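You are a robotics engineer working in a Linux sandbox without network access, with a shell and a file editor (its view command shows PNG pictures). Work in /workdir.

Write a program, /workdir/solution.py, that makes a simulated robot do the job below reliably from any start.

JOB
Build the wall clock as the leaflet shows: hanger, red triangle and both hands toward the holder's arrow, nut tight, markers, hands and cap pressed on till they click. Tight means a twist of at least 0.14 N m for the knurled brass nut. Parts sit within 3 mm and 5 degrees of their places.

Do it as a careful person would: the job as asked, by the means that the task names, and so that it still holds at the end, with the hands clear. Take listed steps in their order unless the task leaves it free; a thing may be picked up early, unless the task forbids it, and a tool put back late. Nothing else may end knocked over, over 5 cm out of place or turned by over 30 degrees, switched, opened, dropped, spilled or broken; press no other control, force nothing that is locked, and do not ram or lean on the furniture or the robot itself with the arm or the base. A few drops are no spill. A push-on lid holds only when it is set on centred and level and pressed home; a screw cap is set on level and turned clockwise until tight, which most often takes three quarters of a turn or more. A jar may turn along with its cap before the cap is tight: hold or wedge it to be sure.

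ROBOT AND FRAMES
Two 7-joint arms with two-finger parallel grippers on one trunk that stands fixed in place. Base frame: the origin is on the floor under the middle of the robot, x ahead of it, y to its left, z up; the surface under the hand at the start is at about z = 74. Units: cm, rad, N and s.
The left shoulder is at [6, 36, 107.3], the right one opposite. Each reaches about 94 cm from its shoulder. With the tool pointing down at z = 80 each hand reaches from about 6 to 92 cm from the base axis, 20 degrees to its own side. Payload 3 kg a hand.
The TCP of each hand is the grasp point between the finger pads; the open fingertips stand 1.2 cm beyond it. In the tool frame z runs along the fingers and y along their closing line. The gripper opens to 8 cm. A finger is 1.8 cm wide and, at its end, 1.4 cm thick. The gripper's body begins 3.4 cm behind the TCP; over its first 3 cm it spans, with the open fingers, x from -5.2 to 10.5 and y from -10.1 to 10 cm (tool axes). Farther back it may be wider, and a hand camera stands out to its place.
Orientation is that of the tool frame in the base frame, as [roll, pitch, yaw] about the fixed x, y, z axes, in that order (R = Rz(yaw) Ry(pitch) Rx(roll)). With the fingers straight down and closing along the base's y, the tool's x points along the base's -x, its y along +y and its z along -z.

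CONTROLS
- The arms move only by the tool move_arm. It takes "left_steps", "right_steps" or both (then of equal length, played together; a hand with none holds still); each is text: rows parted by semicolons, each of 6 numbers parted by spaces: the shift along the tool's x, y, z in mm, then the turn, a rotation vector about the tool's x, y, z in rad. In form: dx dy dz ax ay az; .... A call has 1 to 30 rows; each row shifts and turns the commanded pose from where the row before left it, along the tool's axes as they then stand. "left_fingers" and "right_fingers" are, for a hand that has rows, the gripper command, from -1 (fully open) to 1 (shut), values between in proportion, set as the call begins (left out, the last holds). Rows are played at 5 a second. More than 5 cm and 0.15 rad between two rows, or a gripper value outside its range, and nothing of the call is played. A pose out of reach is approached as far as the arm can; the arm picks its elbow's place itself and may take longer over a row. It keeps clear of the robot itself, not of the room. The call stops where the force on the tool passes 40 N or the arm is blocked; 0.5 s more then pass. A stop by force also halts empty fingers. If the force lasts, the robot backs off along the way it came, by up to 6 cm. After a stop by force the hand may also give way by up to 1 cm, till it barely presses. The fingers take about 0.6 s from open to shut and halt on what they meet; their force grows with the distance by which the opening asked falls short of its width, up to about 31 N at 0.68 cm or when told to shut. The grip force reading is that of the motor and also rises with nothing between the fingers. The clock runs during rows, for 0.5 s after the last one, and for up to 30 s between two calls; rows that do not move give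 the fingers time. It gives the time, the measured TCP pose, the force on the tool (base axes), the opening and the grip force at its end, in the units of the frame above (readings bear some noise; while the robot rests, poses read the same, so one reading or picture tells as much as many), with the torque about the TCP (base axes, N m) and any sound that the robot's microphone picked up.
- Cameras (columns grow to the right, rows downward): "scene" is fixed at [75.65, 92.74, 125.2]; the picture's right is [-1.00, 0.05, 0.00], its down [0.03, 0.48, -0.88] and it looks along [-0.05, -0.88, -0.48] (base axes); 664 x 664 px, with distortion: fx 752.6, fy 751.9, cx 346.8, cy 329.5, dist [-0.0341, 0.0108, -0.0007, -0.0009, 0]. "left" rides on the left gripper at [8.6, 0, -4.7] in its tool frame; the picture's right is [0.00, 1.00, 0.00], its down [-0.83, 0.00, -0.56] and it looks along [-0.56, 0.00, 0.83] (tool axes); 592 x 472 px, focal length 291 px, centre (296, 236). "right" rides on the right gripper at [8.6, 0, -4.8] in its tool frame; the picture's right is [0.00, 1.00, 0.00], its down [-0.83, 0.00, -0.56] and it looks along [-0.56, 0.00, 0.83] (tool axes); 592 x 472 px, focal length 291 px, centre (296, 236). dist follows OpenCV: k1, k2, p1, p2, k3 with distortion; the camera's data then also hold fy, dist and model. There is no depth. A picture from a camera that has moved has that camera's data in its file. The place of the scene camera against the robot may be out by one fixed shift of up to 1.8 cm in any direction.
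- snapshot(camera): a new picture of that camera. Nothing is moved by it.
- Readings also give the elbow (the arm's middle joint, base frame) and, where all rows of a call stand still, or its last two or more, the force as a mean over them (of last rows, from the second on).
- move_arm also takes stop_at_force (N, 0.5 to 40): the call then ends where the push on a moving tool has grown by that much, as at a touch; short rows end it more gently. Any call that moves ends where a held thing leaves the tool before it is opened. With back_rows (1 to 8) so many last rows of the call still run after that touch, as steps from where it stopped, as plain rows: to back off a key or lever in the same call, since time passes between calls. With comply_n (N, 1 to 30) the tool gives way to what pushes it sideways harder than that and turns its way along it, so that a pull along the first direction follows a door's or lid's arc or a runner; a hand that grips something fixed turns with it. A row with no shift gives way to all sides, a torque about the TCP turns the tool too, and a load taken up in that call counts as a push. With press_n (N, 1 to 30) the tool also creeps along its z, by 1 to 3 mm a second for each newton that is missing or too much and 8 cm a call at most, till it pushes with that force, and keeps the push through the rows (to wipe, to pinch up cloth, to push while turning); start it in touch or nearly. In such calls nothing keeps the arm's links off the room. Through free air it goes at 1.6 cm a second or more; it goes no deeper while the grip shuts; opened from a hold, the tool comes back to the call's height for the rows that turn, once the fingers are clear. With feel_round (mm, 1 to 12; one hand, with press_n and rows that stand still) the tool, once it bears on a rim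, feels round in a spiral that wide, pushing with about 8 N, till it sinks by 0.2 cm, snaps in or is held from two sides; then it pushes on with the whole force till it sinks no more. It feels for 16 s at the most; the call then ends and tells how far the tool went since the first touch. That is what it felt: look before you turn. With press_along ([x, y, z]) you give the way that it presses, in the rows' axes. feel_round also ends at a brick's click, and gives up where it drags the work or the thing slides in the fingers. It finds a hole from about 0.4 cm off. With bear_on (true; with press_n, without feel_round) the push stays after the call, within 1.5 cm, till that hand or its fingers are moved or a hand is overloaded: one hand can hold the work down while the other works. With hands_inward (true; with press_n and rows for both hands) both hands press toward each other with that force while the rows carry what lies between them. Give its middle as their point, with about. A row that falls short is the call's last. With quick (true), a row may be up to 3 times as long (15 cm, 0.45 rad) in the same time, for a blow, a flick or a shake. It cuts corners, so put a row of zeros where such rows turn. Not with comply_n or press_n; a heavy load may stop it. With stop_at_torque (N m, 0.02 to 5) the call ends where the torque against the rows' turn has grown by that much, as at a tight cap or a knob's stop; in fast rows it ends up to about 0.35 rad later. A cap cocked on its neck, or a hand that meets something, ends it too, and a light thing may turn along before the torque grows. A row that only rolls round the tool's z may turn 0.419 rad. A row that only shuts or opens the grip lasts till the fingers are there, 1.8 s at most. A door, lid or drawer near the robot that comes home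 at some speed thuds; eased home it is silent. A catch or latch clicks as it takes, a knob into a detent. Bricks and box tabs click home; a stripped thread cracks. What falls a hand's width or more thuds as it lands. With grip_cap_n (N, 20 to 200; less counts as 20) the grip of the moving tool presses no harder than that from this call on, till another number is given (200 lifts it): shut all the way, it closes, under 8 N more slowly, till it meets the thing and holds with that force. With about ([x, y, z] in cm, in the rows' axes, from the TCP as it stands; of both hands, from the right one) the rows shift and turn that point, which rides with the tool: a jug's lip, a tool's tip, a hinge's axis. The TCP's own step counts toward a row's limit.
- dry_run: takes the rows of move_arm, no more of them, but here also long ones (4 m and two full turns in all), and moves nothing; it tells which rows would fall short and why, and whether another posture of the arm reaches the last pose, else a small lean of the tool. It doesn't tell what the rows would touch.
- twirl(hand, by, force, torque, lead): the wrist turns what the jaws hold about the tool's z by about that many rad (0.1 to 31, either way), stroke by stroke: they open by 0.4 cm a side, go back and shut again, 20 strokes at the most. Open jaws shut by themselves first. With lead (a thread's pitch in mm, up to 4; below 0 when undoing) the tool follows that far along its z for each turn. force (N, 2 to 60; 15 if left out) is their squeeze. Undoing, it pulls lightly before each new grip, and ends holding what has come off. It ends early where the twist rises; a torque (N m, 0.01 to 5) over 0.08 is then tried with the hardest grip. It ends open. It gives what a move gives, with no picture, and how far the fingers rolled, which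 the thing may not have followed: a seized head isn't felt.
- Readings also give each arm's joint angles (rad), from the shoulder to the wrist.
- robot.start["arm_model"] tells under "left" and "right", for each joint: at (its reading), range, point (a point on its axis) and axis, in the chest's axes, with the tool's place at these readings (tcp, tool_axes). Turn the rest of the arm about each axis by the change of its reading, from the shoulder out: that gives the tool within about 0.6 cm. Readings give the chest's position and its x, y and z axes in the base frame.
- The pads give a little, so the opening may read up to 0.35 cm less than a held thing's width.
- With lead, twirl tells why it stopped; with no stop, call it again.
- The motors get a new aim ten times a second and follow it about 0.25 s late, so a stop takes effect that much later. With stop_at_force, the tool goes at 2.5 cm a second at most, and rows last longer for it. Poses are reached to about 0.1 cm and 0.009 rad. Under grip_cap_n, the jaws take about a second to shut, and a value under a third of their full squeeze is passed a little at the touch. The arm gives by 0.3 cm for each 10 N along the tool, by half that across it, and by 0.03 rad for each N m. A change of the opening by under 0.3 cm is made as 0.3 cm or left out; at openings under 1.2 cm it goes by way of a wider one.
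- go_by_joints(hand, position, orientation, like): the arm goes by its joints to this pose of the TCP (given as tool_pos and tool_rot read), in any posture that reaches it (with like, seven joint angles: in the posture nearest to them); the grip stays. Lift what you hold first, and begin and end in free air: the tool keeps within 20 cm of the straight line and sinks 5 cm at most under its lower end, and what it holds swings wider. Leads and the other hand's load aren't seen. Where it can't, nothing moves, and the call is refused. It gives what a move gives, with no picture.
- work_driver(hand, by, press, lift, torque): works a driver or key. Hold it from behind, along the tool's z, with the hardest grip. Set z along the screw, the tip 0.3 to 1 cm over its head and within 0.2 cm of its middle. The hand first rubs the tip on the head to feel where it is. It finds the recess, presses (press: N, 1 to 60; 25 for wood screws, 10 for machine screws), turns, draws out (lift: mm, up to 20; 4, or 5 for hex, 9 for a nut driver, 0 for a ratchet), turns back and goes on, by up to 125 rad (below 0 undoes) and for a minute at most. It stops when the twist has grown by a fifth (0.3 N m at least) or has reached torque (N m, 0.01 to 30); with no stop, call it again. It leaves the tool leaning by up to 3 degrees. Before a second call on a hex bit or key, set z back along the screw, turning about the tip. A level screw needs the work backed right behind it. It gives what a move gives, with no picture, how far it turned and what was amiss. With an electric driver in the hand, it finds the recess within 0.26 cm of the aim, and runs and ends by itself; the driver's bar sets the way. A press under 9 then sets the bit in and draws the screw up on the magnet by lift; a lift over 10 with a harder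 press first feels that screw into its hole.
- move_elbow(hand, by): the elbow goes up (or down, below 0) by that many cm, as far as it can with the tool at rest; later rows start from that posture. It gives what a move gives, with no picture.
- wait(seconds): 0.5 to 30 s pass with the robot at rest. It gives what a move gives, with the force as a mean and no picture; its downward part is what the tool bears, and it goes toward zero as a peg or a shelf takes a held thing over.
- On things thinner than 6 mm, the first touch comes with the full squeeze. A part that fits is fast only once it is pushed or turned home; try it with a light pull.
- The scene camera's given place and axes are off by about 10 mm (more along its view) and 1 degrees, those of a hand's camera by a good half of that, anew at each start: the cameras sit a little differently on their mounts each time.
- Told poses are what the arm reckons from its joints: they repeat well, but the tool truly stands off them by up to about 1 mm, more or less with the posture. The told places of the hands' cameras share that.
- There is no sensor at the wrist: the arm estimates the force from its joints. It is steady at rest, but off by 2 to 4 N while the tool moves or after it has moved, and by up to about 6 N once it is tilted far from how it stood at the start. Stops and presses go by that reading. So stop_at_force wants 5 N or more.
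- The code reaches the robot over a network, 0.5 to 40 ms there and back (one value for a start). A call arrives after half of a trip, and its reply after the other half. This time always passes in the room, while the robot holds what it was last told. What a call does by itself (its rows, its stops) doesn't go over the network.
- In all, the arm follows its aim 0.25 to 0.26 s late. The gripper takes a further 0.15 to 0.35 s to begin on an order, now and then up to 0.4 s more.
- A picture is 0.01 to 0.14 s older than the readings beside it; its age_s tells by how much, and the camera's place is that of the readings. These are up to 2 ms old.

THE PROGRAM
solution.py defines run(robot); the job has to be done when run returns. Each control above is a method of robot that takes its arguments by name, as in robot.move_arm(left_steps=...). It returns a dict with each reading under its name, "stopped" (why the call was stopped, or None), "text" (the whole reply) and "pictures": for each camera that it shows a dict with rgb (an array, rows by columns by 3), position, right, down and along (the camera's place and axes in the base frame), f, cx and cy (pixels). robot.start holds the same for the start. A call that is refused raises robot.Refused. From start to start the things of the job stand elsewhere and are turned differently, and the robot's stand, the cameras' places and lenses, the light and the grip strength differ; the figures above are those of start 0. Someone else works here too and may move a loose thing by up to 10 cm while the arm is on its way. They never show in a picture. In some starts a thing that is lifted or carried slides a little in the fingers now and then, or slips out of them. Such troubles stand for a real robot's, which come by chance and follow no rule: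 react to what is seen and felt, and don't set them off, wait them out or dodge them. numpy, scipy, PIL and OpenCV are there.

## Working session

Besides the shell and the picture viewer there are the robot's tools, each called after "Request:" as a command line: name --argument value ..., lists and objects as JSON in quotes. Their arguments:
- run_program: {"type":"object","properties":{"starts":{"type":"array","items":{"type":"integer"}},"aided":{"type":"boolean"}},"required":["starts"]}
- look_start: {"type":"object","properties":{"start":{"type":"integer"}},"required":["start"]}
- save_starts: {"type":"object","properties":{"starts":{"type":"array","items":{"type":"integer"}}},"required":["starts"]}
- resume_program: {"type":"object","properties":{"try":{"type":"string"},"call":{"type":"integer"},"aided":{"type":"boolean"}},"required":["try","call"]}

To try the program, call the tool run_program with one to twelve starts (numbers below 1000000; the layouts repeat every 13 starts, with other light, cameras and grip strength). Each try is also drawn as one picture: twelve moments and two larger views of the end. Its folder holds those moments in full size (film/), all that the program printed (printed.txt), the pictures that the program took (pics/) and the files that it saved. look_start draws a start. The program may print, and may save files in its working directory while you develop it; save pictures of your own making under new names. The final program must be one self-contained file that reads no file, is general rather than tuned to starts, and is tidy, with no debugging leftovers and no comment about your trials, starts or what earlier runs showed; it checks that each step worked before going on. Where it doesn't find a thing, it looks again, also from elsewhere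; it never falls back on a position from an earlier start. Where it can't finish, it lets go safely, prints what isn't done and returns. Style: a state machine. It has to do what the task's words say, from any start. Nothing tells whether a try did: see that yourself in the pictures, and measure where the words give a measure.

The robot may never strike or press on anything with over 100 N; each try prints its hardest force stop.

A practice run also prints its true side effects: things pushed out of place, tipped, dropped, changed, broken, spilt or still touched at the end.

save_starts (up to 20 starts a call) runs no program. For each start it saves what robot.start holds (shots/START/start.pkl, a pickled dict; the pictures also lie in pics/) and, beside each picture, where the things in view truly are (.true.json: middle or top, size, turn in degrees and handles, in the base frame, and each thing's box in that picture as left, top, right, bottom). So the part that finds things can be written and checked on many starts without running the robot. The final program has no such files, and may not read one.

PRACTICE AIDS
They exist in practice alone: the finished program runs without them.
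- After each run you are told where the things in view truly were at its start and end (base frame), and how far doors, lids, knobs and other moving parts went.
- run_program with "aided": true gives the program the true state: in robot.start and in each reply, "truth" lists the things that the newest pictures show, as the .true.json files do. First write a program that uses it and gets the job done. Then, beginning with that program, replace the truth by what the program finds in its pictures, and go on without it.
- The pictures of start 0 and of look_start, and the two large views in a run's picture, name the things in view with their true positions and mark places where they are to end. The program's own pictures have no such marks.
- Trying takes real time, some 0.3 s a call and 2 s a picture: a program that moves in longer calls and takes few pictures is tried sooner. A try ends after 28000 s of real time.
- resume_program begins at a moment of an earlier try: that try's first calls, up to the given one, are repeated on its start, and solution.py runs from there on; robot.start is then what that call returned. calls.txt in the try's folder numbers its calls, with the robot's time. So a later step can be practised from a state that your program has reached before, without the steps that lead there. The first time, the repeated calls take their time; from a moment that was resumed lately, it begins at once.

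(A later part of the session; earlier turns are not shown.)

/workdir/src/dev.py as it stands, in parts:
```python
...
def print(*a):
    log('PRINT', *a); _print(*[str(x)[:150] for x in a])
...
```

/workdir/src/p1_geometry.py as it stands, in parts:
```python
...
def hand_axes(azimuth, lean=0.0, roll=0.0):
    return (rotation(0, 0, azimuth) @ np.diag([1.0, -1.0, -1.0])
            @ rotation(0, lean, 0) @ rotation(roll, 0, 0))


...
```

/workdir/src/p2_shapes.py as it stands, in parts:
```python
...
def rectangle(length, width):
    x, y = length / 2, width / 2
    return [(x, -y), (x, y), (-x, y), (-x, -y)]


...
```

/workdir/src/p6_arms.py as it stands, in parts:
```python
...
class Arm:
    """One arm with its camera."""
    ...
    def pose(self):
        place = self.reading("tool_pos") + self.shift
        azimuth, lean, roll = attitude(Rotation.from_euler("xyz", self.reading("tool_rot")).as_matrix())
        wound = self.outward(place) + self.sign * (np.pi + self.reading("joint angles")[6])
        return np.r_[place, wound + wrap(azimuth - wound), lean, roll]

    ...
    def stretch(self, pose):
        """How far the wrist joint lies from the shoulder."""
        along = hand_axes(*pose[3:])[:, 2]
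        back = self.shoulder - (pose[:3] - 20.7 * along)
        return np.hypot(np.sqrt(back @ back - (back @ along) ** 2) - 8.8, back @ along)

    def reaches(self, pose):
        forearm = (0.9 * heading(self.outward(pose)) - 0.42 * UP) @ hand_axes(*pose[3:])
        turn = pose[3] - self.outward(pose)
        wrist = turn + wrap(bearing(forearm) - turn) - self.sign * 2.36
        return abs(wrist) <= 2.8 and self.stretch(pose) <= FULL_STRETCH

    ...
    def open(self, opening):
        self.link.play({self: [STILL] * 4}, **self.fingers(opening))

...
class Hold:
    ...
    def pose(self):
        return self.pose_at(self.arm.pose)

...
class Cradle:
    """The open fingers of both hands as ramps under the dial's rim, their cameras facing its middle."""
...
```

```bash
cd /workdir && sed -n 186,260p runs/030_start17/log.txt | cut -c1-210; echo ......; sed -n 378,432p runs/030_start17/log.txt | cut -c1-210
```

```text
   FIT sight [38] [73.06 14.89  0.9   0.    0.    0.08] d [ 0.   -0.04  0.    0.    0.    0.19] 0.98 T spacer [73.0, 14.9, 77.1] -49.0 0
   SCAN find_on_seat [38, 39] [72.99 14.89  2.9   0.    0.   -0.  ] 0.64 T spacer [73.0, 14.9, 77.1] -49.0 0
   FIT find_on_seat [38, 39] [73.02 14.87  2.93  0.37  1.48 -0.  ] d [ 0.03 -0.01  0.03  0.37  1.48  0.  ] 0.75 T spacer [73.0, 14.9, 77.1] -49.0 0
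STATE lift_dial dial call 98 t 153.7
   #99 r 23 [ 49.77 -49.92  27.69] F [-2.6 -1.2  0.5] tz -0.21 op 7.98 0.0
   #100 l 12 [59.55 33.97 35.17] F [ 1.9  0.  -1.1] tz -0.01 op 8.01 0.1 left=-1.0
   LOOK v040 left [59.55 33.97 35.19  0.29 34.09  0.21]
   FIT find_dial [40] [64.88 35.36  7.06 -0.01  0.15 -4.05] d [-0.05  0.    0.06 -0.01  0.15  1.95] 0.95 T dial [64.9, 35.5, 80.5] -94.0 0
   #102 l 14 [61.86 30.84 22.3 ] F [ 1.9 -0.1  2.3] tz -0.03 op 8.01 0.1
   LOOK v041 left [61.86 30.84 22.32 89.84 34.43 -0.38]
   FIT sight_dial [41] [64.9  35.42  7.07 -0.07 -0.06 -4.07] d [ 0.02 -0.02  0.01 -0.06 -0.2  -0.02] 0.97 T dial [64.9, 35.5, 80.5] -94.0 0
   #104 l 10 [49.97 49.95 28.  ] F [-2.2 -0.5  1.8] tz -0.1 op 8.01 0.1
   #105 r 24 [60.2  25.19 10.3 ] F [-2.1  0.2  1.9] tz -0.25 op 1.27 0.1 right=0.68
   LOOK v042 right [60.22 25.12 10.33 64.   31.51 -0.09]
   FIT sight_dial [42] [64.91 35.44  7.09  0.11 -0.   -4.18] d [-0.01 -0.02  0.02  0.18  0.05 -0.11] 0.99 T dial [64.9, 35.5, 80.5] -94.0 0
   #107 r 12 [59.88 25.24  5.23] F [-2.6  0.9  0.9] tz -0.29 op 1.27 0.1 stop_at_force=12
      err [-0.03  0.02 -0.01 -0.17  0.   -0.09]
   #108 l 27 [69.77 45.42 10.37] F [-0.5  1.   3.1] tz 0.03 op 6.01 0.0 left=-0.5
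   LOOK v043 left [ 69.77  45.42  10.39 244.09  31.17  -0.03]
   FIT sight_dial [43] [64.92 35.42  7.09 -0.06  0.14 -4.09] d [ 0.02 -0.    0.02  0.01  0.19 -0.02] 1.00 T dial [64.9, 35.5, 80.5] -94.0 0
   #110 l 12 [69.75 45.24  5.28] F [-1.5 -1.2  4. ] tz 0.04 op 6.01 0.0 stop_at_force=12
      err [ 0.08 -0.04  0.02  0.15 -0.11  0.38]
   LOOK v044 left [ 69.75  45.24   5.3  244.32  31.4    0.38]
   FIT sight_dial [44] [64.93 35.42  7.13 -0.22  0.21 -4.1 ] d [-0.   -0.01  0.06 -0.15  0.27 -0.03] 1.00 T dial [64.9, 35.5, 80.5] -94.0 0
   LOOK v045 right [59.89 25.17  5.24 64.   31.51 -0.09]
   FIT sight_dial [45] [64.9  35.43  7.15  0.65 -0.12 -4.17] d [ 0.02 -0.02  0.08  0.72 -0.07 -0.1 ] 1.00 T dial [64.9, 35.5, 80.5] -94.0 0
   #113 l 6 [68.98 43.95  5.  ] F [-1.5 -0.3  3.8] tz 0.03 op 6.01 0.1
   #113 r 6 [60.54 26.54  4.95] F [-2.4 -0.4  1. ] tz -0.07 op 1.27 0.1
STATE seat_dial dial call 113 t 189.6
   #114 l 9 [69.09 44.01  8.13] F [-0.1  1.7  1.2] tz 0.05 op 6.01 0.3
   #114 r 9 [60.63 26.57  8.16] F [-3.  -2.7 -1.3] tz -0.09 op 1.27 0.0
   LOOK v046 left [ 69.09  44.01   8.15 244.49  31.4   -0.09]
   MOVED blue resin dial [65.1, 35.8, 83.3] -94.0 2
   FIT sight_dial [46] [65.13 35.69  9.95  1.33 -0.61 -3.72] d [-0.01 -0.04 -0.05  1.33 -0.61  0.42] 0.99 T dial [65.1, 35.8, 83.3] -94.0 2
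   LOOK v047 right [60.65 26.5   8.19 64.11 31.63  0.49]
   FIT sight_dial [47] [65.11 35.72  9.97  1.88 -0.91 -3.81] d [ 0.08 -0.03 -0.03  1.88 -0.91  0.32] 0.98 T dial [65.1, 35.8, 83.3] -94.0 2
   #117 l 25 [76.69 23.53  8.25] F [-1.9  2.7  3.4] tz 0.02 op 6.03 0.6
   #117 r 25 [69.12  5.71  8.25] F [-2.6 -3.3 -0.7] tz -0.31 op 1.27 0.1
   LOOK v048 left [ 76.69  23.53   8.27 247.13  31.4    0.03]
   MOVED blue resin dial [73.1, 15.1, 83.4] -91.0 2
   FIT sight_dial [48] [73.15 15.04 10.05  1.57 -0.89 -0.77] d [-0.14 -0.03  0.05  1.57 -0.89  0.36] 0.98 T dial [73.1, 15.1, 83.4] -91.0 2
   LOOK v049 right [69.14  5.64  8.28 67.09 31.4  -0.32]
   FIT sight_dial [49] [73.12 15.05 10.1   2.37 -1.24 -0.88] d [ 0.03 -0.03  0.1   2.37 -1.24  0.26] 0.95 T dial [73.1, 15.1, 83.4] -91.0 2
   #120 l 6 [76.7  23.43  7.29] F [0.7 1.5 2. ] tz 0.01 op 6.03 1.1 stop_at_force=14
   #120 r 6 [69.    5.67  7.68] F [-3.7 -3.6 -0.7] tz -0.15 op 1.27 0.2 stop_at_force=14
   LOOK v050 left [ 76.7   23.43   7.31 246.73  31.46  -0.03]
   MOVED blue resin dial [73.1, 15.0, 82.7] -91.0 1
   FIT sight_dial [50] [73.1  14.99  9.26  0.31 -0.32 -1.22] d [ 0.04  0.02 -0.14  0.31 -0.32 -0.09] 0.97 T dial [73.1, 15.0, 82.7] -91.0 1
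   LOOK v051 right [69.02  5.6   7.71 66.75 31.4   0.32]
   FIT sight_dial [51] [73.09 14.99  9.29  0.81 -0.59 -1.35] d [ 0.15 -0.02 -0.11  0.81 -0.59 -0.22] 0.98 T dial [73.1, 15.0, 82.7] -91.0 1
   #123 l 4 [76.67 23.33  6.91] F [1.7 2.5 1. ] tz -0.03 op 6.03 0.4 stop_at_force=14
   #123 r 4 [69.05  5.52  7.4 ] F [-4.6 -3.3 -1.1] tz -0.19 op 1.27 0.1 stop_at_force=14
   LOOK v052 left [ 76.67  23.33   6.93 247.01  31.51   0.15]
   FIT sight_dial [52] [73.08 14.85  8.93 -0.04 -0.32 -0.82] d [ 0.01 -0.02  0.03 -0.04 -0.32  0.31] 0.99 T dial [73.1, 14.9, 82.3] -91.0 0
   LOOK v053 right [69.07  5.45  7.43 66.81 31.4   0.32]
   FIT sight_dial [53] [73.11 14.89  8.94  0.48 -0.51 -0.94] d [-0.05  0.    0.05  0.48 -0.51  0.19] 0.99 T dial [73.1, 14.9, 82.3] -91.0 0
   #126 l 8 [76.54 23.35  5.27] F [0.6 3.1 2.2] tz 0.06 op 6.03 1.0 stop_at_force=14
   #126 r 8 [68.96  5.52  5.97] F [-3.4 -3.  -0.9] tz -0.1 op 1.27 0.1 stop_at_force=14
   LOOK v054 left [ 76.54  23.35   5.29 247.01  31.51   0.15]
   MOVED blue resin dial [73.0, 14.9, 80.8] -91.0 1
   FIT sight_dial [54] [72.97 14.91  7.4  -0.72 -0.11 -0.72] d [ 0.07 -0.04 -0.05 -0.72 -0.11  0.42] 1.00 T spacer [73.0, 14.9, 77.1] -49.0 0
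   LOOK v055 right [68.98  5.45  6.   67.09 31.68 -0.38]
   FIT sight_dial [55] [72.99 14.89  7.42 -0.25 -0.3  -0.84] d [-0.06  0.   -0.03 -0.25 -0.3   0.29] 0.99 T spacer [73.0, 14.9, 77.1] -49.0 0
   #129 l 6 [76.75 23.25  4.36] F [-0.5  4.   1.4] tz 0.15 op 6.03 0.6 stop_at_force=14
   #129 r 6 [68.99  5.56  4.95] F [-3.5 -4.3 -0.8] tz -0.17 op 1.3 0.2 stop_at_force=14
   LOOK v056 left [ 76.75  23.25   4.38 246.21  31.63   0.02]
   MOVED blue resin dial [73.1, 14.9, 79.8] -91.0 1
   FIT sight_dial [56] [73.11 14.89  6.46 -0.39 -0.35 -1.42] d [-0.04  0.01  0.06 -0.39 -0.35 -0.28] 0.99 T dial [73.1, 14.9, 79.8] -91.0 1
   LOOK v057 right [69.01  5.49  4.98 66.35 31.68 -0.09]
   FIT sight_dial [57] [73.1  14.87  6.49  0.07 -0.51 -1.52] d [ 0.04 -0.02  0.09  0.07 -0.51 -0.39] 1.00 T dial [73.1, 14.9, 79.8] -91.0 1
   #132 l 7 [76.78 23.28  3.86] F [-0.6  0.5  1.4] tz -0.03 op 6.01 0.7 stop_at_force=14 STOP stopped in row 6 (left hand): the force on the tool changed by as much as was asked; the commanded pose now lies on 
   #132 r 7 [68.91  5.61  3.81] F [-3.  -2.5 -0.4] tz -0.16 op 1.27 0.0 stop_at_force=14 STOP stopped in row 6 (left hand): the force on the tool changed by as much as was asked; the commanded pose now lies on 
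PRINT dial: the hands were stopped: stopped in row 6 (left hand): the force on the tool changed by as much as was asked; the commanded pose now lies on the row's line, as far along as the tool got
STATE recover dial call 132 t 207.3
STATE seat_dial dial call 132 t 207.3
......
STATE seat_dial dial call 190 t 289.5
   #191 l 9 [70.12 44.56  8.24] F [-0.7  1.4  1.5] tz 0.09 op 6.01 0.3
   #191 r 9 [60.58 27.56  8.11] F [-3.8 -2.3 -0.2] tz -0.19 op 1.27 0.1
   LOOK v088 left [ 70.12  44.56   8.26 241.    31.4    0.44]
   FIT sight_dial [88] [65.47 36.15 10.04  0.23  0.73 -6.94] d [ 0.02 -0.03  0.04  0.23  0.73  0.03] 0.99 T dial [65.5, 36.2, 83.4] -97.0 1
   LOOK v089 right [60.6  27.49  8.14 60.39 31.91  0.09]
   FIT sight_dial [89] [65.51 36.19 10.1   0.85  0.45 -7.05] d [ 0.04 -0.01  0.1   0.85  0.45 -0.08] 0.98 T dial [65.5, 36.2, 83.4] -97.0 1
   #194 l 25 [76.76 23.66  8.13] F [-1.1  5.1  1.8] tz 0.1 op 6.01 1.0
   #194 r 25 [69.09  5.71  8.25] F [-3.5 -5.3  0.5] tz 0.0 op 1.27 0.0
   LOOK v090 left [ 76.76  23.66   8.15 246.9   31.51  -0.49]
   FIT sight_dial [90] [73.03 14.82 10.01 -1.12  0.68 -0.71] d [ 0.01  0.01  0.01 -1.12  0.68  0.43] 0.98 T spacer [73.0, 14.9, 77.1] -49.0 0
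   LOOK v091 right [69.11  5.64  8.28 66.52 31.4  -0.21]
   FIT sight_dial [91] [73.03 14.83 10.06 -0.57  0.48 -0.89] d [-0.09  0.02  0.06 -0.57  0.48  0.24] 0.99 T spacer [73.0, 14.9, 77.1] -49.0 0
   #197 l 5 [76.95 23.78  7.64] F [1.9 6.4 2.6] tz 0.07 op 6.01 0.8 stop_at_force=14
   #197 r 5 [69.16  5.89  7.48] F [-6.4 -7.4  0.3] tz -0.21 op 1.27 0.3 stop_at_force=14
   LOOK v092 left [ 76.95  23.78   7.66 246.21  31.51  -0.03]
   FIT sight_dial [92] [73.14 14.94  9.44 -0.4  -0.07 -1.13] d [-0.01  0.02  0.04 -0.4  -0.07  0.01] 0.98 T dial [73.1, 15.0, 82.8] -91.0 0
   LOOK v093 right [69.18  5.82  7.51 66.52 31.4  -0.32]
   FIT sight_dial [93] [73.15 14.97  9.47  0.27 -0.34 -1.25] d [-0.01  0.01  0.07  0.27 -0.34 -0.12] 1.00 T dial [73.1, 15.0, 82.8] -91.0 0
   #200 l 5 [76.84 23.69  7.09] F [0.7 9.4 1.3] tz 0.22 op 6.03 0.4 stop_at_force=14
   #200 r 5 [68.97  5.85  6.92] F [-6.7 -9.7  0.9] tz -0.09 op 1.27 0.1 stop_at_force=14
   LOOK v094 left [ 76.84  23.69   7.11 246.21  31.51  -0.03]
   FIT sight_dial [94] [73.   14.86  8.86 -0.36  0.09 -1.34] d [ 0.    0.03 -0.04 -0.36  0.09 -0.21] 0.99 T spacer [73.0, 14.9, 77.1] -49.0 0
   LOOK v095 right [68.99  5.78  6.95 66.18 31.51  0.21]
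   FIT sight_dial [95] [72.99 14.9   8.92  0.3  -0.2  -1.43] d [ 0.   -0.02  0.02  0.3  -0.2  -0.3 ] 0.98 T spacer [73.0, 14.9, 77.1] -49.0 0
   #203 l 8 [76.92 23.57  5.66] F [2.3 9.8 0.9] tz 0.15 op 6.03 0.9 stop_at_force=14
   #203 r 8 [69.15  5.73  5.31] F [ -6.4 -10.7  -0.5] tz -0.01 op 1.27 0.1 stop_at_force=14
   LOOK v096 left [ 76.92  23.57   5.68 246.44  31.4    0.09]
   FIT sight_dial [96] [73.1  14.78  7.37  0.1  -0.33 -1.02] d [ 0.01 -0.   -0.08  0.1  -0.33  0.11] 1.00 T dial [73.1, 14.8, 80.8] -91.0 1
   LOOK v097 right [69.17  5.66  5.34 66.81 31.34 -0.38]
   FIT sight_dial [97] [72.91 14.71  7.43  1.79 -2.12  0.37] d [-0.12 -0.13 -0.02  1.79 -2.12  1.51] 0.69 T dial [73.1, 14.8, 80.8] -91.0 1
   #206 l 7 [76.94 23.81  4.53] F [ 3.1 11.8  1. ] tz -0.06 op 6.03 1.0 stop_at_force=14
   #206 r 7 [68.94  6.11  4.63] F [ -6.4 -13.2  -0.8] tz -0.16 op 1.27 0.1 stop_at_force=14
   LOOK v098 left [ 76.94  23.81   4.55 245.81  31.57  -0.03]
   FIT sight_dial [98] [73.05 15.09  6.49 -0.88  0.62 -1.9 ] d [-0.04  0.09  0.09 -0.88  0.62 -0.76] 0.96 T dial [73.0, 15.1, 79.9] -92.0 1
   LOOK v099 right [68.96  6.04  4.66 65.6  31.63  0.09]
   FIT sight_dial [99] [73.03 15.09  6.54 -0.24  0.35 -2.01] d [-0.    0.1   0.14 -0.24  0.35 -0.87] 0.99 T dial [73.0, 15.1, 79.9] -92.0 1
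   #209 l 8 [76.9  23.54  3.47] F [ 4.8 13.1  1.4] tz 0.01 op 6.03 1.4 stop_at_force=14
   #209 r 8 [69.12  5.77  3.23] F [ -7.  -14.2   0.6] tz -0.15 op 1.27 0.1 stop_at_force=14
   LOOK v100 left [ 76.9   23.54   3.49 246.61  31.51   0.09]
   MOVED blue resin dial [73.1, 14.8, 78.7] -91.0 0
   FIT sight_dial [100] [73.11 14.77  5.29  0.15  0.51 -1.16] d [ 0.02 -0.02 -0.01  0.15  0.51 -0.03] 0.94 T dial [73.1, 14.8, 78.7] -91.0 0
   LOOK v101 right [69.14  5.7   3.26 66.18 31.4   0.09]
   FIT sight_dial [101] [73.12 14.79  5.31  0.81  0.09 -1.28] d [-0.01 -0.04  0.01  0.81  0.09 -0.15] 1.00 T dial [73.1, 14.8, 78.7] -91.0 0
   #212 l 10 [77.16 23.91  2.47] F [-1.6 -1.3  2.9] tz 0.07 op 6.01 0.0 stop_at_force=14
   #212 r 10 [68.7   5.26  2.69] F [-1.9  0.8  2. ] tz -0.24 op 1.27 0.1 stop_at_force=14
   #213 l 7 [77.31 24.65 11.5 ] F [-2.  -1.   2.9] tz 0.15 op 6.01 0.0
   #213 r 7 [68.6   4.69 11.54] F [-1.6  0.6  0.4] tz -0.31 op 1.27 0.1
STATE check_dial dial call 213 t 312.7
   #214 r 21 [ 49.86 -49.78  28.03] F [-1.3 -0.5  0.5] tz -0.05 op 1.27 0.0
   #215 l 7 [73.04 14.68 16.39] F [-0.6 -1.2  4. ] tz -0.02 op 6.01 0.0
   LOOK v102 left [ 73.04  14.68  16.41 246.78  11.29  -0.21]
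   MOVED blue resin dial [73.0, 15.0, 77.8] -91.0 0
   FIT check_dial [102] [72.99 14.88  4.37  0.01  0.2  -1.19] d [-0.08 -0.02  0.07  0.01  0.2  -0.05] 0.96 T spacer [73.0, 14.9, 77.1] -49.0 0
STATE find_part washer call 216 t 319.4
```

```bash
cd /workdir && ls src_old; grep -n -i "class Cradle" -A75 src_old/p6*.py | cut -c1-170 | head -130; grep -n "SEATED\|LINE" src_old/*.py | cut -c1-200
```

```text
dev.py
p1_geometry.py
p2_shapes.py
p3_kit.py
p4_vision.py
p5_find.py
p6_arms.py
p7_plan.py
p8_job.py
src_old/p4_vision.py:92:        return cv2.remap(self.rgb if image is None else image, pixels, None, cv2.INTER_LINEAR)
src_old/p7_plan.py:22:SEATED_LINES = np.radians([62, 72])  # through both hands at the holder: in reach, clear of its posts
src_old/p7_plan.py:72:                return push, min(lines, key=lambda line: abs(line + turn - SEATED_LINES.mean())), lean
src_old/p8_job.py:311:        line = np.clip(self.line + self.dial_turn(self.dial), *SEATED_LINES)
src_old/p8_job.py:321:            line = np.clip(self.line + self.dial_turn(seen), *SEATED_LINES)
src_old/p8_job.py:349:        self.line, self.lean = SEATED_LINES.mean(), RIGHT_CRADLE_LEANS[0]
src_old/p8_job.py:354:            turn = np.clip(self.dial_turn(self.dial), -np.ptp(SEATED_LINES), np.ptp(SEATED_LINES))
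src_old/p8_job.py:358:            self.line = SEATED_LINES.mean() - turn / 2
```

```bash
cd /workdir && sed -n 15,76p src_old/p7_plan.py | cut -c1-170; sed -n 285,372p src_old/p8_job.py | cut -c1-170
```

```text
SHAFT_GRIP = 4.45                   # the TCP above the movement's foot
PART_LEAN = 0.35
POCKET_PLAY = 0.033                 # how far the movement can turn in its pocket, either way
NUT_STROKE, FREE_THREAD = 4.3, 28.0
PECKS = [(0, 0), (0, 0), (0.06, 0), (-0.03, 0.05), (-0.03, -0.05), (-0.1, 0), (0.05, -0.09), (0.05, 0.09)]
CRADLE_OPENING = {"left": 6.0, "right": 1.3}
LEFT_CRADLE_LEAN, RIGHT_CRADLE_LEANS = 0.55, (0.7, 0.76, 0.82, 0.87)
SEATED_LINES = np.radians([62, 72])  # through both hands at the holder: in reach, clear of its posts


def movement_grasp(arm, movement, seat, dial):
    """A grasp on the brass shaft that also reaches the pocket, clear of the dial."""
    grasps = []
    for azimuth in np.radians(np.arange(0, 300, 5)):
        for lean in np.arange(0, 0.5, 0.04):
            pose = np.r_[movement[:3] + SHAFT_GRIP * UP, azimuth, lean, 0]
            placed = np.r_[seat[:3] + SHAFT_GRIP * UP, azimuth + wrap(seat[5] - movement[5]), lean, 0]
            if arm.reaches(pose) and arm.reaches(placed):
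                body = pose[:3] + HAND_BODY @ hand_axes(azimuth, lean).T
                room = np.maximum(body[:, 2] - dial[2], np.hypot(*(body - dial[:3]).T[:2]) - DIAL_RADIUS).min()
                grasps.append((lean + 0.05 * abs(azimuth - np.pi / 2) + max(0, 0.8 - room), pose))
                break
    if not grasps:
        raise Trouble("the movement is out of reach")
    return min(grasps, key=lambda grasp: grasp[0])[1]


def part_grasp(arm, part, pose, azimuth, seat):
    """The grasp of a small part with the least lean that reaches both it and its seat."""
    for lean in np.arange(PART_LEAN, 0.62, 0.03):
        rise = (part.height - part.bite + tip_depth(lean)) * UP
        grasp = np.r_[pose[:3] + rise, arm.wound(azimuth, pose), lean, 0]
        turned = azimuth - pose[5] + seat[5] if part.blade else arm.outward(seat)
        if arm.reaches(grasp) and arm.reaches(np.r_[seat[:3] + rise, arm.wound(turned, seat), lean, 0]):
            return grasp
    return None


def cradle(arm, dial, line, lean, slack=0.0):
    """The pose in which a hand's open fingers form a ramp under the dial's rim.

    line points from the right hand to the left one, and both cameras face the dial's middle.
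    """
    away = np.sqrt(DIAL_RADIUS ** 2 - (CRADLE_OPENING[arm.side] / 2) ** 2) - 0.1 + slack
    touch = dial[:3] - DIAL_THICK * UP + arm.sign * away * heading(line)
    return hand_pose(touch, line + np.pi * (arm.sign > 0), lean, (0.88, 0, -0.4))


def dial_grasp(left, right, dial, turn):
    """How far to push the dial toward the right hand first, the hands' line, and the right lean."""
    for push in np.r_[0, np.arange(0.6, 5.5, 0.2)]:
        for lean in RIGHT_CRADLE_LEANS:
            place = dial[:3] - push * heading(right.outward(dial))
            lines = [line for line in np.arange(0.4, right.outward(place) + 0.6, 0.02)
                     if all(arm.stretch(moved(cradle(arm, place, line, own), up=up)) <= FULL_STRETCH
                            for arm, own in ((left, LEFT_CRADLE_LEAN), (right, lean)) for up in (0, 3))]
            if lines:
                return push, min(lines, key=lambda line: abs(line + turn - SEATED_LINES.mean())), lean
    raise Trouble("the dial is out of reach")


            raise Trouble("the dial is no longer in sight")
        push, self.line, self.lean = dial_grasp(left, right, dial, self.dial_turn(dial))
        toward = -heading(right.outward(dial))
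        if push:
            start = hand_pose(dial[:3] - 11.5 * toward, bearing(toward) % TURN)
            left.travel(moved(start, up=5), above=16, opening=4)
            left.go(start, step=1.5)
            dial = moved(dial, push * toward)
            self.approach_rim(right, dial, 0.2)
            left.go(moved(start, (push + 1.33) * toward), step=0.25)
            left.go(moved(start, push * toward), step=1)
            self.approach_rim(left, dial, 1.5)
        else:
            for arm in (left, right):
                self.approach_rim(arm, dial, 1.5)
        dial = level(np.mean(list(self.dial_in_cradle(dial).values()), 0), dial[5])
        self.carry(self.cradles(dial, up=-0.3), step=0.4)
        self.carry(self.cradles(dial, up=3), step=0.5)
        self.dial = moved(dial, up=3)
        if min(pose[2] for pose in self.dial_in_cradle(self.dial).values()) < dial[2] + 2:
            raise Trouble("the dial did not come up")
        return State.SEAT_DIAL

    def seat_dial(self):
        """Threads the dial onto the shaft, looking at it before each of the shaft's steps."""
        arms = (self.left, self.right)
        line = np.clip(self.line + self.dial_turn(self.dial), *SEATED_LINES)
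        aim = level(np.r_[self.movement[:2], self.dial[2]], self.dial[5] + line - self.line)
        self.sweep(self.dial, aim, line)
        seen, seesaw = aim, 0.0
        for underside in (SHAFT_TIP + 0.8, SHAFT_TIP + 0.3, SHAFT_SLEEVE + 0.3, SHAFT_BRASS + 0.3, SHAFT_BRASS - 0.8):
            poses = self.dial_in_cradle(seen)
            seen = np.mean(list(poses.values()), 0)
            off = np.mean([on(poses[arm], -DIAL_THICK * UP) - self.shaft[arm.side][:3] for arm in arms], 0)
            shift = underside * UP - off
            seesaw += 0.6 * DIAL_RADIUS * thing_axes(seen)[:, 2] @ heading(self.line)
            line = np.clip(self.line + self.dial_turn(seen), *SEATED_LINES)
            aim, seen, self.line = moved(aim, shift), level(seen[:3] + shift, seen[5] + line - self.line), line
            self.carry(self.cradles(aim, seesaw=seesaw), step=0.3, stop_at_force=14)
        if np.mean([pose[2] for pose in self.dial_in_cradle(seen).values()]) > seen[2] + 0.4:
            raise Trouble("the dial has caught on the shaft")
        self.dial, self.dial_on = level(np.r_[aim[:2], self.left.table + DIAL_SEAT], seen[5]), True
        self.set_down_dial()
        self.carry(self.cradles(self.dial, 1.2, up=9), step=2)
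        return State.CHECK_DIAL

    def set_down_dial(self):
        self.carry(*(self.cradles(self.dial, slack, up=0.1) for slack in (0, 1.2)), step=0.3, stop_at_force=14)

    def dial_turn(self, dial):
        """The turn that the dial still needs.  The nut will take up the pocket's play clockwise."""
        return wrap(self.left.holder[5] - POCKET_PLAY * 0.6 - dial[5])

    def check_dial(self):
        arm = self.use(self.left)
        arm.travel(arm.viewpoint(self.dial, 20, arm.pose[3], 0.2), above=14, rest=2)
        dial, support = fit([arm.look()], dial_shape(), self.dial, (0.5, 0.5, 0.5, 0.05, 0.05, 0.2), (12,) + ROUGH)
        if support < 0.45 or dial[2] > arm.table + DIAL_SEAT + 0.3 or gap(dial, self.movement) > 0.4:
            raise Trouble("the dial is not down on the shaft")
        self.dial = level(np.r_[dial[:2], arm.table + DIAL_SEAT], dial[5])
        return State.NEXT_STEP if abs(self.dial_turn(dial)) < 0.025 else State.TURN_DIAL

    def turn_dial(self):
        """Turns the dial on the shaft, stroke by stroke, till its triangle points at the arrow."""
        self.line, self.lean = SEATED_LINES.mean(), RIGHT_CRADLE_LEANS[0]
        for arm in (self.left, self.right):
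            self.approach_rim(arm, moved(self.dial, up=0.1), 1.2)
        for _ in range(22):
            self.dial = level(self.dial, np.mean([pose[5] for pose in self.dial_in_cradle(self.dial).values()]))
            turn = np.clip(self.dial_turn(self.dial), -np.ptp(SEATED_LINES), np.ptp(SEATED_LINES))
            if abs(turn) < 0.014:
                self.carry(self.cradles(self.dial, 1.2, up=9), step=2)
                return State.CHECK_DIAL
            self.line = SEATED_LINES.mean() - turn / 2
            self.carry(self.cradles(self.dial, 1.2, up=0.1))
            self.carry(*(self.cradles(self.dial, 0.1, up) for up in (0.0, 0.5)), step=0.3, stop_at_force=14)
            self.line += turn
            self.carry(self.cradles(self.dial, 0.1, up=0.5), step=0.3, stop_at_force=14)
            self.set_down_dial()
            self.dial[5] += turn
        raise Trouble("the dial does not turn")

    # ------------------------------------------------------------------------ the small parts

    def choose_grasp(self, part, poses):
        """Which arm takes which of some like parts, and how."""
        choices = []
        for arm in (self.right, self.left):
```

```bash
cd /workdir && cat tmp/h.py | head -40; cat mk.py; cat > tmp/a1.py <<'E'
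import numpy as np,glob
src=''.join(open(f).read() for f in sorted(glob.glob('src/p*.py')))
exec(src)
class L: 
    reply={'left_joint angles':[0]*7,'right_joint angles':[0]*7}
l,r=Arm(L,'left'),Arm(L,'right')
mid=np.array([73.02,14.98,4.3])
posts=np.array([mid+(x,y,0) for x,y in rectangle(11.04,11.04)])
def margin(arm,cr,deeper=0):
    h=cr.pose(arm,-deeper,0.1); op=cr.OPENINGS[arm.side]
    pts=np.array([(x,s*(op/2+y),z) for x in (0.88,0.5,0) for y in np.linspace(0,1.4,8) for s in (1,-1) for z in (1.2,0.8,0.4,0) if not(x>0.6 and z>1)])
    P=pts@hand_axes(*h[3:]).T+h[:3]
    P=P[P[:,2]<3.3]
    return (np.linalg.norm(P[:,None,:2]-posts[None,:,:2],axis=2)-0.65).min()
for op in (4,6,8):
  Cradle.OPENINGS={'left':op,'right':1.3}
  print(op)
  for line in range(50,104,4):
    cr=Cradle((l,r),mid,np.radians(line))
    print(line,'stretch %.1f %.1f | %.1f %.1f'%(l.stretch(cr.pose(l,1.3)),r.stretch(cr.pose(r,0)),l.stretch(cr.pose(l,1.3,9)),r.stretch(cr.pose(r,0,9))),l.reaches(cr.pose(l)),r.reaches(cr.pose(r)),'margin L %.2f %.2f R %.2f %.2f'%(margin(l,cr),margin(l,cr,.5),margin(r,cr),margin(r,cr,.5)))
E
python tmp/a1.py
```

```text
import glob,pickle,sys,time,types
import numpy as np, cv2
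np.set_printoptions(precision=3,suppress=True,linewidth=170)
NF=globals().get('NF',9)
SRC=''.join(open(f).read() for f in sorted(glob.glob('/workdir/src/p*.py'))[:NF])
exec(compile(SRC,'clock','exec'))
def old(f,white=None,mount=np.zeros(6)):
    d=pickle.load(open(f,'rb')); h=d['cam']; L=d['last']
    if white is None: white=table_colour(d['pic']['rgb'])
    v=View(d['pic'],None,L[h+'_opening'],white,mount); v.truth={t['name']:t for t in d.get('truth',[])}; v.white=white; v.d=d
    return v
def draw(v,items,crop=None,S=2,mask=False,gain=1.):
    im=np.clip(v.rgb*130*gain,0,255)
    if mask: im=im*(0.6+.4*v.free[...,None])+[0,60,0]*(1-v.free[...,None])
    im=cv2.resize(im.astype(np.uint8),None,fx=S,fy=S,interpolation=cv2.INTER_CUBIC)
    for sh,p in items:
        _,px,_=visible_outline(v,sh,p)
        for q in px: cv2.circle(im,tuple(np.round(((q+.5)*S-.5)*4).astype(int)),4,(0,255,0),-1,cv2.LINE_AA,2)
    if crop is not None:
        c=(v.project(crop[0][:3])*S).astype(int); r=int(crop[1]*S); im=cv2.copyMakeBorder(im,2000,2000,2000,2000,0)[2000+c[1]-r:2000+c[1]+r,2000+c[0]-r:2000+c[0]+r]
    return im
def save(ims,cols,f='/workdir/tmp/a.png'):
    H=max(i.shape[0] for i in ims);W=max(i.shape[1] for i in ims); rows=(len(ims)+cols-1)//cols
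    M=np.zeros((rows*H,cols*W,3),np.uint8)
    for k,i in enumerate(ims): M[k//cols*H:k//cols*H+i.shape[0],k%cols*W:k%cols*W+i.shape[1]]=i
    cv2.imwrite(f,M[...,::-1])
def rdir(run):
    a=str(run).split('.'); return sorted(glob.glob('/workdir/runs/%03d_%s'%(int(a[0]),'start'+a[1] if a[1:] else '*')))[0]
def ld(run,n):
    d=pickle.load(open(rdir(run)+'/v%03d.pkl'%n,'rb'))
    v=View.__new__(View); v.__dict__.update(d); v.rgb=cv2.imdecode(d['rgb'],1)[...,::-1].astype(np.float32)/v.white; v.offset=(v.told_eye-v.hand[:3])@hand_axes(*v.hand[3:]); v.free=v._beside_fingers(); return v
def fits(run):
    out=[]
    for ns,who,sd,p in pickle.load(open(rdir(run)+'/fits.pkl','rb')):
        s=Shape(); s.__dict__.update(sd); out.append((ns,who,s,p))
    return out
def deg(p): return np.r_[p[:3],np.degrees(p[3:])]
def pfit(views,make,par,pose,spread,pspread,reach=(3,2,1.5,1.5),frozen=False):
    """fit shape parameters as well"""
    par=np.array(par,float); pose=np.array(pose,float); sp=np.r_[spread,pspread]; lo=sp>0; x0=np.r_[pose,par]; x=x0.copy()
import sys,glob,base64
# mk.py [final] [stop=..] [resume=runs/x/state0123.pkl]
A=dict(a.split('=') if '=' in a else (a,1) for a in sys.argv[1:])
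s=''.join(open(f).read() for f in sorted(glob.glob('/workdir/src/p*.py')))
if 'final' not in A:
    r=base64.b64encode(open(A['resume'],'rb').read()) if 'resume' in A else None
    s+='\nSTOP=%r\nRESUME=%r\n'%(A.get('stop'),r)+open('/workdir/src/dev.py').read()
    if 'extra' in A: s+=open(A['extra']).read()
compile(s,'solution','exec'); open('/workdir/solution.py','w').write(s); print(len(s.split('\n')),'lines')
4
50 stretch 73.6 59.2 | 72.8 57.2 False True margin L 0.88 0.70 R 0.32 -0.18
54 stretch 72.3 59.5 | 71.5 57.5 False False margin L 0.50 0.20 R 0.39 -0.11
58 stretch 71.0 59.9 | 70.2 58.0 True False margin L 0.33 -0.14 R 0.50 0.00
62 stretch 69.6 60.4 | 68.8 58.6 True False margin L 0.45 -0.05 R 0.66 0.17
66 stretch 68.3 61.0 | 67.4 59.3 True False margin L 0.62 0.12 R 0.99 0.57
70 stretch 66.8 61.8 | 65.9 60.0 True False margin L 0.84 0.34 R 1.44 1.07
74 stretch 65.4 62.6 | 64.4 60.9 True False margin L 1.12 0.64 R 1.94 1.59
78 stretch 64.0 63.4 | 62.9 61.9 True False margin L 1.54 1.09 R 2.46 2.13
82 stretch 62.5 64.4 | 61.4 62.9 True False margin L 2.01 1.59 R 3.00 2.68
86 stretch 61.1 65.5 | 59.9 64.0 True False margin L 2.53 2.12 R 3.55 3.22
90 stretch 59.6 66.6 | 58.4 65.2 True False margin L 3.06 2.66 R 4.09 3.77
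94 stretch 58.2 67.7 | 56.9 66.4 True False margin L 2.53 2.12 R 3.55 3.22
98 stretch 56.8 69.0 | 55.4 67.7 True False margin L 2.01 1.59 R 3.00 2.68
102 stretch 55.5 70.3 | 54.0 69.1 True False margin L 1.54 1.09 R 2.46 2.13
6
50 stretch 73.4 59.2 | 72.7 57.2 False True margin L 1.73 1.67 R 0.32 -0.18
54 stretch 72.2 59.5 | 71.4 57.5 False False margin L 1.22 1.13 R 0.39 -0.11
58 stretch 70.9 59.9 | 70.0 58.0 True False margin L 0.77 0.61 R 0.50 0.00
62 stretch 69.5 60.4 | 68.7 58.6 True False margin L 0.44 0.14 R 0.66 0.17
66 stretch 68.2 61.0 | 67.2 59.3 True False margin L 0.37 -0.11 R 0.99 0.57
70 stretch 66.8 61.8 | 65.8 60.0 True False margin L 0.57 0.07 R 1.44 1.07
74 stretch 65.3 62.6 | 64.3 60.9 True False margin L 0.81 0.31 R 1.94 1.59
78 stretch 63.9 63.4 | 62.8 61.9 True False margin L 1.09 0.59 R 2.46 2.13
82 stretch 62.5 64.4 | 61.3 62.9 True False margin L 1.42 0.93 R 3.00 2.68
86 stretch 61.1 65.5 | 59.9 64.0 True False margin L 1.85 1.38 R 3.55 3.22
90 stretch 59.6 66.6 | 58.4 65.2 True False margin L 2.33 1.88 R 4.09 3.77
94 stretch 58.2 67.7 | 56.9 66.4 True False margin L 1.85 1.38 R 3.55 3.22
98 stretch 56.9 69.0 | 55.4 67.7 True False margin L 1.42 0.93 R 3.00 2.68
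102 stretch 55.5 70.3 | 54.0 69.1 True False margin L 1.09 0.59 R 2.46 2.13
8
50 stretch 73.2 59.2 | 72.4 57.2 False True margin L 2.67 2.67 R 0.32 -0.18
54 stretch 71.9 59.5 | 71.2 57.5 False False margin L 2.13 2.13 R 0.39 -0.11
58 stretch 70.7 59.9 | 69.8 58.0 True False margin L 1.61 1.59 R 0.50 0.00
62 stretch 69.3 60.4 | 68.5 58.6 True False margin L 1.12 1.07 R 0.66 0.17
66 stretch 68.0 61.0 | 67.1 59.3 True False margin L 0.69 0.56 R 0.99 0.57
70 stretch 66.6 61.8 | 65.7 60.0 True False margin L 0.42 0.12 R 1.44 1.07
74 stretch 65.2 62.6 | 64.2 60.9 True False margin L 0.43 -0.05 R 1.94 1.59
78 stretch 63.8 63.4 | 62.8 61.9 True False margin L 0.69 0.19 R 2.46 2.13
82 stretch 62.4 64.4 | 61.3 62.9 True False margin L 1.01 0.51 R 3.00 2.68
86 stretch 61.0 65.5 | 59.8 64.0 True False margin L 1.35 0.85 R 3.55 3.22
90 stretch 59.6 66.6 | 58.4 65.2 True False margin L 1.72 1.22 R 4.09 3.77
94 stretch 58.3 67.7 | 56.9 66.4 True False margin L 1.35 0.85 R 3.55 3.22
98 stretch 56.9 69.0 | 55.5 67.7 True False margin L 1.01 0.51 R 3.00 2.68
102 stretch 55.6 70.3 | 54.1 69.1 True False margin L 0.69 0.19 R 2.46 2.13
```

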